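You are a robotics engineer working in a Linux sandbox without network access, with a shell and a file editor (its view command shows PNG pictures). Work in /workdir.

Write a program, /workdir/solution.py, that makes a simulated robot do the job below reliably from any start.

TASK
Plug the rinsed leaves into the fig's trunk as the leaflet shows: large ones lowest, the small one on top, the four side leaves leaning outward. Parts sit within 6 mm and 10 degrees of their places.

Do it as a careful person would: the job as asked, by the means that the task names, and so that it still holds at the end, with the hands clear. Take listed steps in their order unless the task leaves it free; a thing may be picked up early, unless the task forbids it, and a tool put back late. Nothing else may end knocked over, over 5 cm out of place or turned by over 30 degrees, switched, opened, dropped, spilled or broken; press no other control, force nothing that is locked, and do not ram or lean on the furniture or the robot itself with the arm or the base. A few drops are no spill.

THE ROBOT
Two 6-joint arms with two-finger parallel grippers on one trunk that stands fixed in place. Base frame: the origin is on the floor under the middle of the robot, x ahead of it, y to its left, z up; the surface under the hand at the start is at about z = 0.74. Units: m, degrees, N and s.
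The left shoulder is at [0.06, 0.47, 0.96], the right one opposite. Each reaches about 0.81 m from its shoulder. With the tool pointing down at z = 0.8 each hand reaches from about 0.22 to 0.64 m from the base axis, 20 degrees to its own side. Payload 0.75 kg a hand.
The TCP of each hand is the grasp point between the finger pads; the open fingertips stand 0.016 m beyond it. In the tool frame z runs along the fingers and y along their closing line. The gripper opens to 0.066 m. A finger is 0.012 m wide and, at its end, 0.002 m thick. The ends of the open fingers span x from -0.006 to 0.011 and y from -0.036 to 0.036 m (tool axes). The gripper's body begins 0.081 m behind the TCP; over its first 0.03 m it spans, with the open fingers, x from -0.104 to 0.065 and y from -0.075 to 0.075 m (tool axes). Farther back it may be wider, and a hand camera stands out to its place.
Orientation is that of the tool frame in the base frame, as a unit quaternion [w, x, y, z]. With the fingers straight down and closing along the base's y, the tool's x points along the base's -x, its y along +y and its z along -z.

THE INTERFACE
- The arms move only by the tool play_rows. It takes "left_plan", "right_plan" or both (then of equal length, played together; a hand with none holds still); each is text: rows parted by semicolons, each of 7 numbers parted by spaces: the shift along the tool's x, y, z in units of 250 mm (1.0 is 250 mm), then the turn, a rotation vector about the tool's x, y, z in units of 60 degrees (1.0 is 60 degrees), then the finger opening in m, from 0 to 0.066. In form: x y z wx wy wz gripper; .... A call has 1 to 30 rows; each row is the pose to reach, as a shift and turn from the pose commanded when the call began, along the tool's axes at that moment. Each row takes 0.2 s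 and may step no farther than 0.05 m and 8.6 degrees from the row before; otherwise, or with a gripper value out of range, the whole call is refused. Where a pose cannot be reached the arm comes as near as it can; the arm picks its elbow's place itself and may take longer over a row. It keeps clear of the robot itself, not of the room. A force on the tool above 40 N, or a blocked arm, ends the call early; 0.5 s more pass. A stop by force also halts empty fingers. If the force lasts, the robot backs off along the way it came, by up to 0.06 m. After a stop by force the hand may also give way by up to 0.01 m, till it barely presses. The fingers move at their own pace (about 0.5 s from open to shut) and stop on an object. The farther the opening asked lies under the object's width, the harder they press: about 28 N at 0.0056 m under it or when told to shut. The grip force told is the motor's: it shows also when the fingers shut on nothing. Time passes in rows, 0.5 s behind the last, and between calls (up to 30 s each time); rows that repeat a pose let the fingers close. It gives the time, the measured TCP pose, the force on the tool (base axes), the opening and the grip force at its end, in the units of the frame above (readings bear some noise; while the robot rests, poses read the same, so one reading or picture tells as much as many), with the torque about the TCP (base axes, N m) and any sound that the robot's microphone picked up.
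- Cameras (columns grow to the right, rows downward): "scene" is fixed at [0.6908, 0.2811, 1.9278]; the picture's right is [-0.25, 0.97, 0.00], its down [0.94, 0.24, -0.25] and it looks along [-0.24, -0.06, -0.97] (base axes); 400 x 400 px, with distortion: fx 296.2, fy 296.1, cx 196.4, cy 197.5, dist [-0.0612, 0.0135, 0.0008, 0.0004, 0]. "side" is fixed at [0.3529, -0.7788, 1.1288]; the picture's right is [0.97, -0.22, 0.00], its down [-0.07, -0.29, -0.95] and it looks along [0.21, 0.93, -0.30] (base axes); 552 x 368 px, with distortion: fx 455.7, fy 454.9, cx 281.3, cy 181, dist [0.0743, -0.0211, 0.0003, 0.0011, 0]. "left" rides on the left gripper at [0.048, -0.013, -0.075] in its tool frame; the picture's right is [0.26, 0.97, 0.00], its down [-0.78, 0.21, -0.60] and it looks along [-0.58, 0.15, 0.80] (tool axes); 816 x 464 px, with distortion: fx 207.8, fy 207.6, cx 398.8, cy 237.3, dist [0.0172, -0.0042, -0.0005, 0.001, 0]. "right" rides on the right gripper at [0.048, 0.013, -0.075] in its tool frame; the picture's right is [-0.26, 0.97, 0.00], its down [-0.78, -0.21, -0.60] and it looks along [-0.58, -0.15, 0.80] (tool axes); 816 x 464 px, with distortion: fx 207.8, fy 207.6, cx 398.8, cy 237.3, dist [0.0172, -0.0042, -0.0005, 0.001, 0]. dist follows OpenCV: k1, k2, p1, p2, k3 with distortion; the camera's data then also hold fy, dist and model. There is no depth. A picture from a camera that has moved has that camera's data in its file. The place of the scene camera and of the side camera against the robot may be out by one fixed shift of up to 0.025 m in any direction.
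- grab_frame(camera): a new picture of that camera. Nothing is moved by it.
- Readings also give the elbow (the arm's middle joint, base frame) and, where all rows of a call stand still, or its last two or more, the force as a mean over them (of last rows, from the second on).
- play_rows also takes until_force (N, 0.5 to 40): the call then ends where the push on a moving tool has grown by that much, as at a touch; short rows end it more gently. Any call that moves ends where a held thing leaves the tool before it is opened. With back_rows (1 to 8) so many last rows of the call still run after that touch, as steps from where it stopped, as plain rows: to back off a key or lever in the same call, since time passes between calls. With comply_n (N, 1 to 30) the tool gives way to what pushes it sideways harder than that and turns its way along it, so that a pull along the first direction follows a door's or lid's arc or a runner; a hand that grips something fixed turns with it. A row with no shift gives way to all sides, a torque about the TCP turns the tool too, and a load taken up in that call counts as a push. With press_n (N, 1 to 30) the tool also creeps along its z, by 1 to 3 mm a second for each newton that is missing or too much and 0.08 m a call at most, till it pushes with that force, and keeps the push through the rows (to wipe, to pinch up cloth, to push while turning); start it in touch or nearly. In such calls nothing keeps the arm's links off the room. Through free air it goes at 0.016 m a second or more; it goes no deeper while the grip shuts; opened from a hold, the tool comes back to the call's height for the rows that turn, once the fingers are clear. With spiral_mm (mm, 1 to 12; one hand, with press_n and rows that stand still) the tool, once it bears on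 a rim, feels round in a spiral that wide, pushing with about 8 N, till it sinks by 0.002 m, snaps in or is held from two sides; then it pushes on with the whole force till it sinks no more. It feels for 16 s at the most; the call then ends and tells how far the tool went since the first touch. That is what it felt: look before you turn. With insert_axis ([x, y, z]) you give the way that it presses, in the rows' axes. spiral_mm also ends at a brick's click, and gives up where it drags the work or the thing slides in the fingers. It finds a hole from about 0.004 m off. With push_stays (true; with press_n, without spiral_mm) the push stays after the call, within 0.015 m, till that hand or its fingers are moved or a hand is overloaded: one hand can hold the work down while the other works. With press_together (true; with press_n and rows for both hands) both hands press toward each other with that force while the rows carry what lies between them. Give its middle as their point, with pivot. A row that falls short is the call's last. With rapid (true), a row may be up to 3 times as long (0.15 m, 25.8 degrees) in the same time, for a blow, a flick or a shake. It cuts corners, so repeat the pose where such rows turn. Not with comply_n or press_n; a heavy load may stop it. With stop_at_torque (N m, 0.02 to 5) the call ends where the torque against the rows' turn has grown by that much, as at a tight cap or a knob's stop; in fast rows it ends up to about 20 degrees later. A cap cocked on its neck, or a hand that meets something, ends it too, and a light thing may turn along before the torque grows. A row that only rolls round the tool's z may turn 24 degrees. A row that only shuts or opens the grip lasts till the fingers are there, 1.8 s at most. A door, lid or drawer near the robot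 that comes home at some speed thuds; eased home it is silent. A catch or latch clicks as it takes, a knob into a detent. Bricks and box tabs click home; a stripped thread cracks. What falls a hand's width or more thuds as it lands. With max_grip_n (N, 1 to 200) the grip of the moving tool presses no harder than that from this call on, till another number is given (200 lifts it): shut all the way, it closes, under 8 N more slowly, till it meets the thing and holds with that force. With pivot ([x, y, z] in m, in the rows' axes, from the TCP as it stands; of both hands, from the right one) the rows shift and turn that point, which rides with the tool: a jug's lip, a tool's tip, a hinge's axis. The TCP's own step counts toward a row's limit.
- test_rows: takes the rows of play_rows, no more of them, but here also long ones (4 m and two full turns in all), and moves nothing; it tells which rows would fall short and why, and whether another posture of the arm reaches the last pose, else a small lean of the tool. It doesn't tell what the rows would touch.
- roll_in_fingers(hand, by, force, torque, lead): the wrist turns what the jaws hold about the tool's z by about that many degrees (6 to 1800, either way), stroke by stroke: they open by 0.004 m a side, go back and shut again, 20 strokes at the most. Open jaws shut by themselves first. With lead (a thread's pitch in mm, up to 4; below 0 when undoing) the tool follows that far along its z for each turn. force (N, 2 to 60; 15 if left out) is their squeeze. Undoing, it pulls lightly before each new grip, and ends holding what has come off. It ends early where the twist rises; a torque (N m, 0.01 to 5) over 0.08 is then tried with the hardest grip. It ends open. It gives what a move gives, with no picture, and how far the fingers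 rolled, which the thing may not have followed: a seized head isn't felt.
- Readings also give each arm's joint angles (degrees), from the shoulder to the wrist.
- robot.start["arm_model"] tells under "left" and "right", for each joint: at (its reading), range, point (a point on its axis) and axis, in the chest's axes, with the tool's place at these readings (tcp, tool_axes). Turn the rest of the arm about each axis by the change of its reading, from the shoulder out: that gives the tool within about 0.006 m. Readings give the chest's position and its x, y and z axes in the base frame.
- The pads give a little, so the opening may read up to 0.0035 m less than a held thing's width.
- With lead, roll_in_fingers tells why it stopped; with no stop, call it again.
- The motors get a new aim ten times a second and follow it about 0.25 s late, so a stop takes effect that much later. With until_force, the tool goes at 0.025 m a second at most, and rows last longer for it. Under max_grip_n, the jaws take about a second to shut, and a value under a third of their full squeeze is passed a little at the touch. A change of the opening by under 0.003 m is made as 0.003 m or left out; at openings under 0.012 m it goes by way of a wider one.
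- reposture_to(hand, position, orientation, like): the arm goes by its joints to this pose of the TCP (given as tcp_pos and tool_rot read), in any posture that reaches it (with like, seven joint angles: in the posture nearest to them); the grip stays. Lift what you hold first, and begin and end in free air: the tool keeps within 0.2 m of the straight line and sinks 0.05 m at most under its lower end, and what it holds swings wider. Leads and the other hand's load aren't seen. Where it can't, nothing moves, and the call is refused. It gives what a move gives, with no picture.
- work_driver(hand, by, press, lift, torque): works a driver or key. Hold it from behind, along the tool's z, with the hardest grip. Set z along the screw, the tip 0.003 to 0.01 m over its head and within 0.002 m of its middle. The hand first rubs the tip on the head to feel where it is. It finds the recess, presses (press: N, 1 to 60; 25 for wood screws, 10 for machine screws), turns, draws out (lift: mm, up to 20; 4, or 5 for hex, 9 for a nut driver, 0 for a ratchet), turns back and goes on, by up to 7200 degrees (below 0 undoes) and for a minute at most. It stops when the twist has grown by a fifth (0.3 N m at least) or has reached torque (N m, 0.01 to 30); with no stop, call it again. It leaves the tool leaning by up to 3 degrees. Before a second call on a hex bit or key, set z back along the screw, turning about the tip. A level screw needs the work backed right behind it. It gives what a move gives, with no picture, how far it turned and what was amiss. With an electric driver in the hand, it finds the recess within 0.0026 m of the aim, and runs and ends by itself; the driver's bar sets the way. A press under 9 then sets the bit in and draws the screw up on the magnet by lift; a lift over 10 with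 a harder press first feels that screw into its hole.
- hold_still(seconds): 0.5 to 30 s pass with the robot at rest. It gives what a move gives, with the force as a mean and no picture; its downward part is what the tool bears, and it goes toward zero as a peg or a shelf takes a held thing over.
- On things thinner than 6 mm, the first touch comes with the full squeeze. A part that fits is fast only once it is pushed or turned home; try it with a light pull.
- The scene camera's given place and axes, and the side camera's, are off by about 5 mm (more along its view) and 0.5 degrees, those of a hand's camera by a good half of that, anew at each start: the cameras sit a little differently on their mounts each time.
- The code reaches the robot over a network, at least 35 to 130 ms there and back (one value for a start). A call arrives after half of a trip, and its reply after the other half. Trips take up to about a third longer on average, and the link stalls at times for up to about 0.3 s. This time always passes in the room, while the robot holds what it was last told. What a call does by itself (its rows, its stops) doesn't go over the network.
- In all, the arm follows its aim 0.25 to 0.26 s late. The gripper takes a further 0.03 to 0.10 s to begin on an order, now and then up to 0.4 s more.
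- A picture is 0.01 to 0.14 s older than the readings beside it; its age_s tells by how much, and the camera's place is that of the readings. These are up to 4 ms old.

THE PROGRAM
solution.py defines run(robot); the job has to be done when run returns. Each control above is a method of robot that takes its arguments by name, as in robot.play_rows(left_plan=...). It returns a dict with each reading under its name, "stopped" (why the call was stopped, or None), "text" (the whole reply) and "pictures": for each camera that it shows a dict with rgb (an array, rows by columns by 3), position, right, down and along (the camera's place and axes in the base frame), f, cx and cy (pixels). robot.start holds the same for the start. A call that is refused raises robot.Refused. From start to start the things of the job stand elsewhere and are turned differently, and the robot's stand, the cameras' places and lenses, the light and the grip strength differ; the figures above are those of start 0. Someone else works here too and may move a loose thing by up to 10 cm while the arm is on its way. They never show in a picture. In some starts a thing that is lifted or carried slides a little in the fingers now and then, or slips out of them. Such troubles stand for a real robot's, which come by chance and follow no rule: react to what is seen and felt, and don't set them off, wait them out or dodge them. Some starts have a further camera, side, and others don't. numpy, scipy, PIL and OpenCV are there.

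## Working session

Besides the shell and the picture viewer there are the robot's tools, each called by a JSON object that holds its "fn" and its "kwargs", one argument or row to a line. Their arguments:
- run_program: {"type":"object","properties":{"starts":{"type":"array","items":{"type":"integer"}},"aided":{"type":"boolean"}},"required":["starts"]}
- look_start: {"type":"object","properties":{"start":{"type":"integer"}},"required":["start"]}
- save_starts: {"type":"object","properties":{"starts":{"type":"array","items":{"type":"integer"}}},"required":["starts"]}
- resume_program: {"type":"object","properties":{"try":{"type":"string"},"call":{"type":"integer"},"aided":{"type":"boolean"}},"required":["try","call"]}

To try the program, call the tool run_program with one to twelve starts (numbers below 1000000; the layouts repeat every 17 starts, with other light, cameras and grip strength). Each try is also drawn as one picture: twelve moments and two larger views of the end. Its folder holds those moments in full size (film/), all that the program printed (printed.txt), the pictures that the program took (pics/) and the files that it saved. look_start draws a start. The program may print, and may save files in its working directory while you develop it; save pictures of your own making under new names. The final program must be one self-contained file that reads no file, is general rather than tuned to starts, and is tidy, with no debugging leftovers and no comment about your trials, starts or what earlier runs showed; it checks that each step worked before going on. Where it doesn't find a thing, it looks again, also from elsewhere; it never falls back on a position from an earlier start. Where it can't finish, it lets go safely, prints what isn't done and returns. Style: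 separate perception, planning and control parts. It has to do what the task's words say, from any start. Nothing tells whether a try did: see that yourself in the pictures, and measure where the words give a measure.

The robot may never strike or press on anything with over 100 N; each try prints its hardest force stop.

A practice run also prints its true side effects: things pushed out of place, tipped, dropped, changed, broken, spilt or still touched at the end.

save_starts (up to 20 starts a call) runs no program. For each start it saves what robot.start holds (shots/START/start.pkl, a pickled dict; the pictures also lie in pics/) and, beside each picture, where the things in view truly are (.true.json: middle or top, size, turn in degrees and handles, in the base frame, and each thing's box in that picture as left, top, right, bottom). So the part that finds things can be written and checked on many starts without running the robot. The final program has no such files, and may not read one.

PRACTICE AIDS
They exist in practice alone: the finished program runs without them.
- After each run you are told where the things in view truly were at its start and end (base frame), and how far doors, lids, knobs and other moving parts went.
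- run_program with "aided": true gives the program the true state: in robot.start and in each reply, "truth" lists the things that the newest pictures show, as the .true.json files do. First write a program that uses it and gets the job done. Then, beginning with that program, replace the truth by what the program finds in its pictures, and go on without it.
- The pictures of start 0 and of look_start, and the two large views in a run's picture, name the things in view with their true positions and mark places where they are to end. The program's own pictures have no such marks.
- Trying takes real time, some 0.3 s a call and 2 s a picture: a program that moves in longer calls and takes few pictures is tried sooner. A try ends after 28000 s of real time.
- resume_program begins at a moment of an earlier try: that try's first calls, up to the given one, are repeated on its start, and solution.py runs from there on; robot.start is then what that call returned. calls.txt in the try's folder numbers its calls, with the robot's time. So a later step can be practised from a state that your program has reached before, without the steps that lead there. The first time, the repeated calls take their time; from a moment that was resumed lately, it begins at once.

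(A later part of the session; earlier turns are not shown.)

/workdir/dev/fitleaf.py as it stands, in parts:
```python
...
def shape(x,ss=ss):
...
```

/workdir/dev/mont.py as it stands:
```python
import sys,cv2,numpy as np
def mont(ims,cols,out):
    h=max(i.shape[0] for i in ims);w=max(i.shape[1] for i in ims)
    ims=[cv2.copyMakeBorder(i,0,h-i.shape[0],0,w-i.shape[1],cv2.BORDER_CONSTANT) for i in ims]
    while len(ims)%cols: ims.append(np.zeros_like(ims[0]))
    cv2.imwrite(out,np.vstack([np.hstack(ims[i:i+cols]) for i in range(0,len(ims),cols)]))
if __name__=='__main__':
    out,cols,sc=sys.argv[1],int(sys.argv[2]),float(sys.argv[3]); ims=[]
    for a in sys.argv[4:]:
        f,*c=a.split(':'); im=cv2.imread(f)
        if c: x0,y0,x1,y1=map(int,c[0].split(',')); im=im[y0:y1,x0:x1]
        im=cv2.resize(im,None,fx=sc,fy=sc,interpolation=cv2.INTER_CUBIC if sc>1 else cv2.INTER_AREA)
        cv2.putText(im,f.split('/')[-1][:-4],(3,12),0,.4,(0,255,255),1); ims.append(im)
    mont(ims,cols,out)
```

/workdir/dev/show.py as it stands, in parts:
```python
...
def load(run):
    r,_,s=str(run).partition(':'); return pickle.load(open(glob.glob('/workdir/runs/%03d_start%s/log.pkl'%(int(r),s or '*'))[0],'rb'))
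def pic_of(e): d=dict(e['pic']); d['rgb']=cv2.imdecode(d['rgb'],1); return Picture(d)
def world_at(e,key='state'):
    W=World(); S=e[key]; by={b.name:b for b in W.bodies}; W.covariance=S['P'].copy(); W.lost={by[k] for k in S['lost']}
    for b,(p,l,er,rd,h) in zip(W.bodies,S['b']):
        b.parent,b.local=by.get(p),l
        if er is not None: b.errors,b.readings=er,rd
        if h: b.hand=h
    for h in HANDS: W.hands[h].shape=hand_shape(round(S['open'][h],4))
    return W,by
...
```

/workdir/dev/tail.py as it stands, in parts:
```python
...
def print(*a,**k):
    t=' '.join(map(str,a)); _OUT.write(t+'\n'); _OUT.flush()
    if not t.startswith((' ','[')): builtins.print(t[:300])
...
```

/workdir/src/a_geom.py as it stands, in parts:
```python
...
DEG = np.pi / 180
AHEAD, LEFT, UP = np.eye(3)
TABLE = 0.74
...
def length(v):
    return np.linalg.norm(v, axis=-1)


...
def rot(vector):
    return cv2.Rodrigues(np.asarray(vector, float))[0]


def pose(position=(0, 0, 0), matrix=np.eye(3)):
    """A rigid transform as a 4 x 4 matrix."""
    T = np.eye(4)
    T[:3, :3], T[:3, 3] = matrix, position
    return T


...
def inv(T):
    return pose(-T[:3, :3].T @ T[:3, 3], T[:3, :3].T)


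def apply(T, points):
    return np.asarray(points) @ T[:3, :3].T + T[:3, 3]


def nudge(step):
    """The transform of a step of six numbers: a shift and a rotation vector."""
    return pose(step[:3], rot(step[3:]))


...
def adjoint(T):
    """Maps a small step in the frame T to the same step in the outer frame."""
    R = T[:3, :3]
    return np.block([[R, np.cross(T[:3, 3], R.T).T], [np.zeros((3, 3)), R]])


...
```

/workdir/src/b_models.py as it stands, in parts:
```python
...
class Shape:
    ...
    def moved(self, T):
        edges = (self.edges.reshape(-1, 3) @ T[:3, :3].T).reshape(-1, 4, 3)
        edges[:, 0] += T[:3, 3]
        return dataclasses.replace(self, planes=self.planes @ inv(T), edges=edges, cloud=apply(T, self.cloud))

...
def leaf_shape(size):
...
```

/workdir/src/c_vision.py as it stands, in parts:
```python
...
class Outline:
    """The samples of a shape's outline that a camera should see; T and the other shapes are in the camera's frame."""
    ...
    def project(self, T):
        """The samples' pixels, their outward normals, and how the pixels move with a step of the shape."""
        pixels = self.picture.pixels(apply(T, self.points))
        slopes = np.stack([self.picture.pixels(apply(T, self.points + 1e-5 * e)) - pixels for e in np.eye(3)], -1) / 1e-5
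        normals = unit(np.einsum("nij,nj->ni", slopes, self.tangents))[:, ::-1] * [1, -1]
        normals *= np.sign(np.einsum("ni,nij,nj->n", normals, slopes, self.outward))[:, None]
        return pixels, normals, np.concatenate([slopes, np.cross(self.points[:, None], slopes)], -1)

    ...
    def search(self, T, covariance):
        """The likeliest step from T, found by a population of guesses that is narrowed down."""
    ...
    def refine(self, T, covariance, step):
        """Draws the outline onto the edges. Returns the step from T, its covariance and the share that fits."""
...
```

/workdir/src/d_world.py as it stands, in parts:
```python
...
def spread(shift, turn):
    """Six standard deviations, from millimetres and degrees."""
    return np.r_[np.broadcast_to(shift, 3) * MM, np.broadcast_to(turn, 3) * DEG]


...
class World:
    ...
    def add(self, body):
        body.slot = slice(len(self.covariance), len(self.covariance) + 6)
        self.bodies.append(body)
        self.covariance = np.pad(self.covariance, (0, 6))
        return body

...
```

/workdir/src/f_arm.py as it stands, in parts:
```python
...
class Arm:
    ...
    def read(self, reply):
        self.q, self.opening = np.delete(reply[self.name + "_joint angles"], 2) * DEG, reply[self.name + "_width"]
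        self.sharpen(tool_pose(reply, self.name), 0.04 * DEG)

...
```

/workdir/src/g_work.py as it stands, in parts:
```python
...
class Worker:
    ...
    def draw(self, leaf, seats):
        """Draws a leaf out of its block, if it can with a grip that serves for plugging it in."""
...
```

{"fn": "run_program", "kwargs": {
  "starts": [0,3,6,7],
  "aided": true
}}

```text
start 0: the program ran to its end; ended at 263 s after 127 calls; force stops 0; side effects: none; picture: runs/023_start0/film.png
truly, at the start (base frame, m): potted fig trunk middle [0.593, -0.051, 0.829], turned -85.0 degrees; medium fig leaf middle [0.523, 0.287, 0.8], turned 10.0 degrees; small fig leaf middle [0.518, 0.18, 0.801], turned 10.0 degrees; large fig leaf middle [0.579, 0.084, 0.795], turned 10.0 degrees; large fig leaf middle [0.521, -0.213, 0.795], turned 1.0 degrees; medium fig leaf middle [0.501, -0.318, 0.8], turned 1.0 degrees; drying block middle [0.463, -0.266, 0.751], turned -89.0 degrees
truly, at the end (base frame, m): potted fig trunk middle [0.593, -0.051, 0.829], turned -85.0 degrees; medium fig leaf middle [0.225, 0.416, 0.769], turned 111.0 degrees; small fig leaf middle [0.333, 0.118, 0.757], turned 20.0 degrees; large fig leaf middle [0.355, 0.06, 0.778], turned -40.0 degrees; large fig leaf middle [0.25, -0.191, 0.778], turned 145.0 degrees; medium fig leaf middle [0.363, -0.222, 0.744], turned -116.0 degrees; drying block middle [0.464, -0.264, 0.751], turned -90.0 degrees; drying block middle [0.501, 0.18, 0.751], turned -81.0 degrees
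drop large [0.29 0.02 0.95] [ 0.51 -0.39  0.77]
drop large [ 0.29 -0.12  0.98] [0. 0. 1.]
drop medium [0.29 0.3  1.  ] [ 0.68 -0.14  0.72]
drop medium [ 0.29 -0.27  0.96] [0. 0. 1.]
drop small [0.29 0.16 0.94] [ 0.43 -0.19  0.88]
END calls 127 pics 47 t 263.4 real 209 cpu 16

start 3: the program ran to its end; ended at 259 s after 122 calls; force stops 0; side effects: none; picture: runs/023_start3/film.png
truly, at the start (base frame, m): potted fig trunk middle [0.611, -0.035, 0.829], turned -116.0 degrees; medium fig leaf middle [0.594, 0.341, 0.8], turned -31.0 degrees; small fig leaf middle [0.52, 0.262, 0.801], turned -31.0 degrees; large fig leaf middle [0.503, 0.15, 0.795], turned -31.0 degrees; large fig leaf middle [0.571, -0.225, 0.795], turned 24.0 degrees; medium fig leaf middle [0.596, -0.329, 0.8], turned 24.0 degrees; drying block middle [0.508, 0.27, 0.751], turned -121.0 degrees; drying block middle [0.54, -0.297, 0.751], turned -66.0 degrees
truly, at the end (base frame, m): potted fig trunk middle [0.611, -0.035, 0.829], turned -116.0 degrees; medium fig leaf middle [0.2, 0.303, 0.769], turned 94.0 degrees; small fig leaf middle [0.257, 0.141, 0.744], turned -166.0 degrees; large fig leaf middle [0.309, -0.036, 0.745], turned 89.0 degrees; large fig leaf middle [0.427, -0.225, 0.778], turned 153.0 degrees; medium fig leaf middle [0.217, -0.296, 0.744], turned -10.0 degrees; drying block middle [0.507, 0.27, 0.751], turned -121.0 degrees; drying block middle [0.54, -0.297, 0.751], turned -66.0 degrees
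drop large [0.29 0.02 0.93] [-0.32  0.95  0.02]
drop large [ 0.29 -0.12  0.97] [-0.   -0.01  1.  ]
drop medium [0.29 0.3  0.93] [ 0.12 -0.82  0.56]
drop medium [ 0.29 -0.27  0.94] [ 0.   -0.01  1.  ]
drop small [0.29 0.16 0.94] [-0.97  0.25  0.05]
END calls 122 pics 46 t 258.9 real 205 cpu 16

start 6: the program ran to its end; ended at 295 s after 133 calls; force stops 0; side effects: none; picture: runs/023_start6/film.png
truly, at the start (base frame, m): potted fig trunk middle [0.582, -0.028, 0.829], turned -66.0 degrees; medium fig leaf middle [0.513, 0.351, 0.8], turned 18.0 degrees; small fig leaf middle [0.524, 0.244, 0.801], turned 18.0 degrees; large fig leaf middle [0.598, 0.158, 0.795], turned 18.0 degrees; large fig leaf middle [0.546, -0.189, 0.795], turned -27.0 degrees; medium fig leaf middle [0.479, -0.273, 0.8], turned -27.0 degrees; drying block middle [0.47, -0.209, 0.751], turned -117.0 degrees; drying block middle [0.51, 0.24, 0.751], turned -72.0 degrees
truly, at the end (base frame, m): potted fig trunk middle [0.582, -0.028, 0.829], turned -66.0 degrees; medium fig leaf middle [0.292, 0.334, 0.769], turned 109.0 degrees; small fig leaf middle [0.238, 0.428, 0.755], turned 24.0 degrees; large fig leaf middle [0.231, -0.011, 0.745], turned -7.0 degrees; large fig leaf middle [0.225, -0.131, 0.778], turned 99.0 degrees; medium fig leaf middle [0.339, -0.25, 0.769], turned 103.0 degrees; drying block middle [0.469, -0.209, 0.751], turned -117.0 degrees; drying block middle [0.509, 0.241, 0.751], turned -72.0 degrees
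drop large [0.29 0.02 0.93] [ 0.74  0.66 -0.11]
drop large [ 0.29 -0.12  0.93] [-0.   -0.01  1.  ]
drop medium [0.29 0.3  0.97] [ 0.91  0.36 -0.21]
drop medium [ 0.29 -0.27  0.9 ] [ 0. -0.  1.]
drop small [0.29 0.16 0.97] [ 0.62 -0.56  0.55]
END calls 133 pics 48 t 295.4 real 232 cpu 17

start 7: the program ran to its end; ended at 262 s after 124 calls; force stops 0; side effects: none; picture: runs/023_start7/film.png
truly, at the start (base frame, m): potted fig trunk middle [0.606, -0.098, 0.829], turned -114.0 degrees; medium fig leaf middle [0.52, 0.344, 0.8], turned 21.0 degrees; small fig leaf middle [0.536, 0.238, 0.801], turned 21.0 degrees; large fig leaf middle [0.615, 0.156, 0.795], turned 21.0 degrees; large fig leaf middle [0.58, -0.29, 0.795], turned -31.0 degrees; medium fig leaf middle [0.509, -0.37, 0.8], turned -31.0 degrees; drying block middle [0.503, -0.305, 0.751], turned -121.0 degrees
truly, at the end (base frame, m): potted fig trunk middle [0.606, -0.098, 0.829], turned -114.0 degrees; medium fig leaf middle [0.343, 0.286, 0.769], turned 147.0 degrees; small fig leaf middle [0.226, 0.117, 0.755], turned -19.0 degrees; large fig leaf middle [0.423, 0.144, 0.778], turned -74.0 degrees; large fig leaf middle [0.553, -0.142, 0.749], turned 64.0 degrees; medium fig leaf middle [0.409, -0.171, 0.769], turned 123.0 degrees; drying block middle [0.502, -0.307, 0.751], turned -121.0 degrees; drying block middle [0.521, 0.235, 0.751], turned -69.0 degrees
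drop large [0.29 0.02 0.93] [-0.86 -0.33  0.4 ]
drop large [ 0.29 -0.12  0.95] [ 0. -0.  1.]
drop medium [0.29 0.3  0.95] [-0.05  0.58  0.81]
drop medium [ 0.29 -0.27  1.  ] [0. 0. 1.]
drop small [0.29 0.16 0.93] [-0.27  0.85  0.46]
END calls 124 pics 47 t 261.9 real 209 cpu 16
```

```bash
cd /workdir; python3 - <<'E'
exec(open('/workdir/dev/show.py').read())
ims=[]
for s in (0,3,6,7):
    L=load(f'23:{s}')['log']; sc=[i for i,e in enumerate(L) if e['name']=='scene'][1:]
    for i in sc:
        p=pic_of(L[i+1]); ims.append(draw(p,[],(170,20,650,400),.58,.8))
mont(ims,5,'/workdir/tmp/a.png')
print(L[-1]['truth'][:3])
E
```

```text
[{'name': 'potted fig trunk', 'centre': [0.606, -0.098, 0.829], 'size': [0.104, 0.104, 0.178], 'yaw': -114.0, 'tilt': 0, 'foot_top_z': [0.74, 0.918]}, {'name': 'medium fig leaf', 'centre': [0.343, 0.286, 0.769], 'size': [0.08, 0.064, 0.114], 'yaw': 147.0, 'tilt': 129, 'foot_top_z': [0.701, 0.837]}, {'name': 'small fig leaf', 'centre': [0.226, 0.117, 0.755], 'size': [0.033, 0.048, 0.114], 'yaw': -19.0, 'tilt': 104, 'foot_top_z': [0.724, 0.786]}]
```

View /workdir/tmp/a.png

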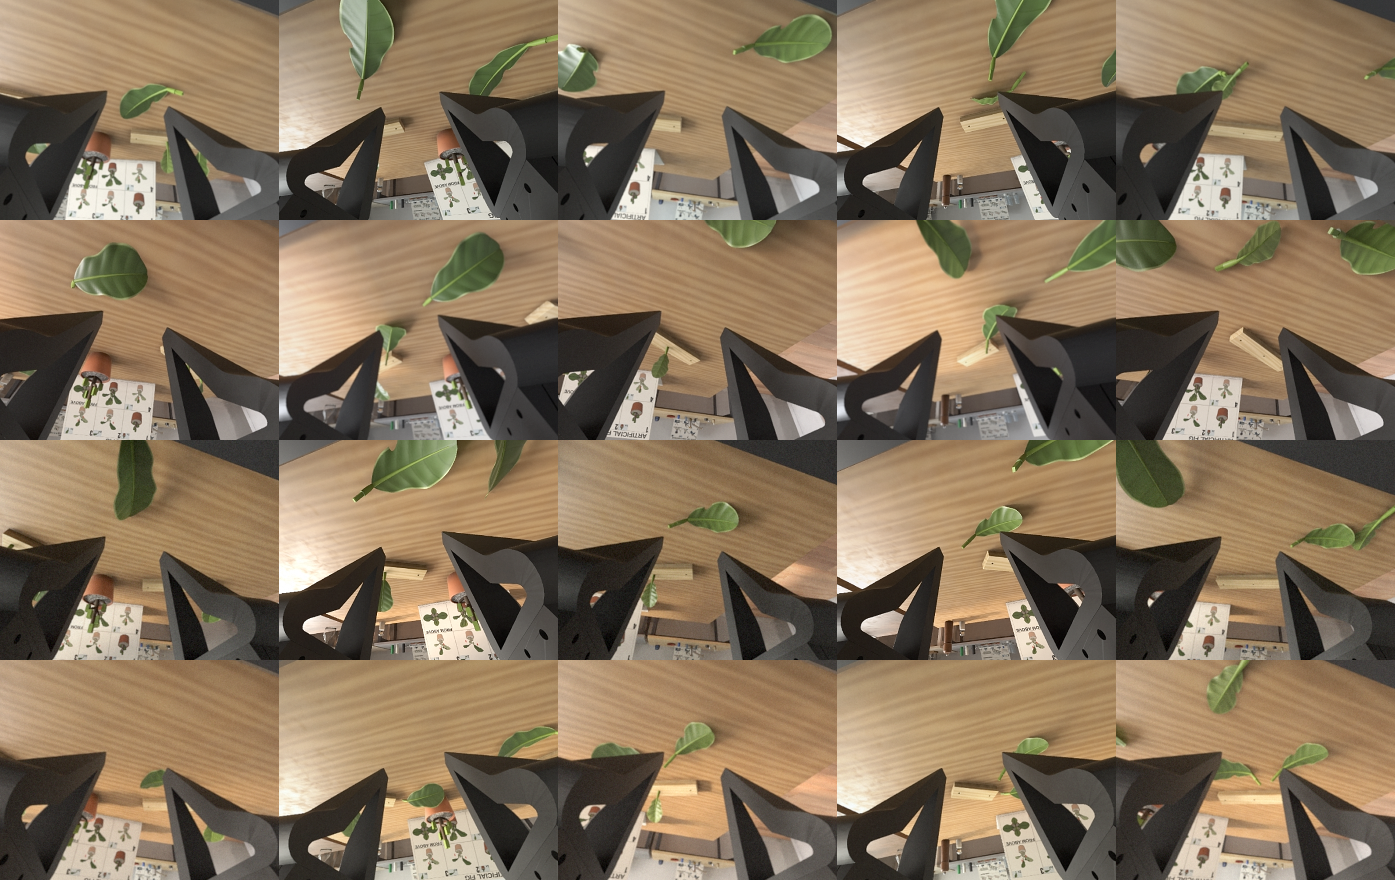

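```bash
cd /workdir; cat > tmp/t11.py <<'E'
exec(open('/workdir/dev/show.py').read())
seen=set(); ims=[]
for s in (0,3,6,7):
    L=load(f'23:{s}')['log']; sc=[i for i,e in enumerate(L) if e['name']=='scene'][1:]
    for i in sc:
        e=L[i+1]; p=pic_of(e)
        for t in e['truth']:
            if 'leaf' not in t['name'] or t['tilt']<20: continue
            size=t['name'].split()[0]; W,by=world_at(e); cam=W.cameras[e['name']]; sh=leaf_shape(size); lo,hi=sh.bounds; c=(lo+hi)/2
            if length(np.array(t['centre'])-cam.pose[:3,3])>.3: continue
            best=(0,); scr=W.hands[e['name']].shape.moved(inv(cam.local))
            for yaw in range(0,360,20):
              for sg in ((1,) if t['tilt']<90 else (-1,)):
                R=rot(UP*yaw*DEG)@rot(LEFT*sg*t['tilt']*DEG); P=pose(t['centre']-R@c,R); T=inv(cam.pose)@P
                cov=adjoint(pose(c))@np.diag(spread(6,10)**2)@adjoint(pose(c)).T
                o=Outline(p,T,sh,scr,120)
                if o.count<60: continue
                st=o.search(T,cov); o=Outline(p,T@nudge(st),sh,scr)
                if o.count<60: continue
                st,_,su=o.refine(T,cov,st)
                if su>best[0]: best=(su,P@nudge(st),o.project(T@nudge(st))[0])
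            if best[0]>.8:
                P=best[1]; print(s,size,'tilt',t['tilt'],'cz',t['centre'][2],'s%.2f'%best[0],'up in leaf',P[2,:3],'origin h %.0f'%((P[2,3]-TABLE-(apply(P,c)[2]-t['centre'][2]))*1e3),'lowest %.0f'%((apply(P,sh.cloud)[:,2].min()-TABLE-(apply(P,c)[2]-t['centre'][2]))*1e3))
            elif (s,size,t['tilt']) not in seen: print(s,size,'tilt',t['tilt'],'cz',t['centre'][2],'s%.2f'%best[0])
            seen.add((s,size,t['tilt']))
E
python3 tmp/t11.py | sort -k2,2 -k4,4n | awk '!/up in/ && c[$2 $4]++ {next} {print}'
```

```text
3 large tilt 51 cz 0.745 s0.82 up in leaf [-0.53 -0.58  0.62] origin h 13 lowest -1
3 large tilt 51 cz 0.745 s0.84 up in leaf [-0.57 -0.5   0.65] origin h 14 lowest -0
6 large tilt 51 cz 0.745 s0.92 up in leaf [-0.52 -0.6   0.61] origin h 13 lowest -1
0 large tilt 143 cz 0.778 s0.71
0 large tilt 145 cz 0.778 s0.88 up in leaf [ 0.6   0.07 -0.79] origin h 32 lowest -2
0 large tilt 145 cz 0.778 s0.90 up in leaf [ 0.6  -0.01 -0.8 ] origin h 32 lowest -0
0 large tilt 145 cz 0.778 s0.91 up in leaf [ 0.51  0.03 -0.86] origin h 39 lowest -2
6 large tilt 145 cz 0.778 s0.87 up in leaf [ 0.61  0.06 -0.79] origin h 31 lowest -2
6 large tilt 145 cz 0.778 s0.89 up in leaf [ 0.53  0.09 -0.84] origin h 37 lowest -4
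3 medium tilt 63 cz 0.744 s0.69
0 medium tilt 127 cz 0.769 s0.83 up in leaf [ 0.83  0.01 -0.56] origin h 21 lowest 1
3 medium tilt 129 cz 0.769 s0.83 up in leaf [ 0.75  0.01 -0.66] origin h 28 lowest -0
3 medium tilt 129 cz 0.769 s1.00 up in leaf [ 0.91 -0.05 -0.41] origin h 13 lowest -1
6 medium tilt 129 cz 0.769 s0.84 up in leaf [ 0.81  0.03 -0.59] origin h 23 lowest 0
6 medium tilt 129 cz 0.769 s0.91 up in leaf [ 0.8   0.06 -0.59] origin h 23 lowest -0
7 medium tilt 129 cz 0.769 s0.87 up in leaf [ 0.79  0.01 -0.61] origin h 25 lowest 1
3 small tilt 78 cz 0.744 s0.78
0 small tilt 101 cz 0.757 s0.70
7 small tilt 104 cz 0.755 s0.92 up in leaf [ 0.96  0.05 -0.28] origin h 15 lowest 1
```

```bash
cd /workdir; python3 - <<'E'
exec(open('/workdir/dev/off.py').read())
for size,t in (('large',51),('medium',63),('small',78)):
    h=ConvexHull(leaf_shape(size).cloud); P=h.points; ar=length(np.cross(P[h.simplices[:,1]]-P[h.simplices[:,0]],P[h.simplices[:,2]]-P[h.simplices[:,0]]))
    up=-h.equations[:,:3]; k=[i for i in np.argsort(-ar)[:40] if up[i,1]>=0 and up[i,0]<0 and abs(np.arccos(up[i,2])/DEG-t)<5]
    print(size,[(up[i].round(2).tolist(),round(np.arccos(up[i,2])/DEG),int(ar[i]*5e5)) for i in k])
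E
cat tmp/t4.py | head -20; sed -n '/    def plug/,/    def plant/p' src/g_work.py | head -30
```

```text
large [([-0.49, 0.64, 0.59], 54, 1003), ([-0.47, 0.67, 0.58], 55, 781), ([-0.6, 0.42, 0.68], 47, 604), ([-0.61, 0.41, 0.69], 47, 340)]
medium [([-0.69, 0.57, 0.45], 63, 1070), ([-0.78, 0.38, 0.5], 60, 812), ([-0.56, 0.71, 0.42], 65, 683), ([-0.39, 0.84, 0.38], 68, 483)]
small [([-0.82, 0.54, 0.21], 78, 464), ([-0.86, 0.47, 0.21], 78, 398), ([-0.62, 0.75, 0.22], 77, 362), ([-0.93, 0.29, 0.21], 78, 320), ([-0.97, 0.11, 0.22], 77, 233), ([-0.96, 0.19, 0.22], 77, 204), ([-0.03, 0.97, 0.23], 77, 96)]
exec(open('/workdir/dev/off.py').read())
print(Chain('left').joints(rest_pose('left'))/DEG)
for size in SEATS: print(size,[(*ap(G),round(float(m),2)) for m,G in plugging_grips(size) if ap(G)[0]>0])
for n in map(int,sys.argv[1:]):
    W=world_of(n); t=time.time(); home=W.pot.pose
    m,T=plan_workplace(W,W.leaves,home); print(n,'home',home[:2,3],round(wrap(2*heading(home))/2/DEG),'->',round(m,2),T[:2,3],round(wrap(heading(T)-heading(home))/DEG),round(time.time()-t,1),end=' ')
    m,(h,G)=plan_pot_grip(W,T); print(h,ap(G),round(m,2),end=' | '); W.pot.local=T
    for k,l in enumerate(W.leaves):
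        m0,seats=plan_seats(W,[x for x in W.leaves[k:] if x.size==l.size],T); m,(_,seat,G)=plan_plugging(W,l,seats[:1],T,away=[])
        wanted=[(a,g) for a,g in plugging_grips(l.size) if plan_plugging(W,l,free_seats(W,l.size) if l.size=='small' else [seat],T,[(a,g)],[])[0]>.5]
        md,(_,D)=plan_drawing(W,l,wanted,T)
        print(l.size[0],l.hand[0],round(m,2),ap(G),round(md,2),ap(D),end=' | '); W.place(l,W.pot,seat,spread(1,1))
    print(flush=True)
    def plug(self, leaf, seat):
        """Carries a leaf over its socket, lines the peg up by both hands' cameras and pushes it in."""
        world, pot, name, helper = self.world, self.world.pot, leaf.hand, other_hand(leaf.hand)
        arm = self.arms[name]

        def over(rise):
            return raised(pot.pose @ seat @ inv(leaf.local), rise)

        def tip():
            return apply(inv(pot.pose @ seat) @ leaf.pose, -UP * PEG)

        self.travel(name, plugging_poses(over(0))[0])
        for way, rise in ((25 * MM, 12 * MM), (0, 8 * MM)):
            self.watch([name], pot, leaf)
            arm.glide(backed(over(PEG + rise), way))
        mouth = apply(pot.pose @ seat, corners([0, 0, 4 * MM], [3 * MM, 3 * MM, 10 * MM]))
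        view = plan_view(world, helper, mouth, 0.12, 22 * MM, unit(mouth.mean(0) - world.cameras[name].pose[:3, 3]))
        cameras = [name]
        if view is not None:
            self.travel(helper, view, WIDE)
            cameras.append(helper)
        bias = np.zeros(3)
        for _ in range(10):
            for _ in range(3):
                self.watch(cameras, pot, leaf)
                point, aim = apply(leaf.local, -UP * PEG), pose(pot.pose[:3, :3] @ seat[:3, :3] @ bias) @ over(PEG)
                poised = arm.dipped(arm.posture(aim), point, -np.clip(tip()[2], 3 * MM, 4.5 * MM))
                if not arm.settle(arm.hand.links(poised)[0], point, spread([0.75, 0.75, 2.5], 3)):
                    break
            arm.follow([arm.dipped(arm.q, point, tip()[2] + 7 * MM)], 3 * MM, free=False)
```

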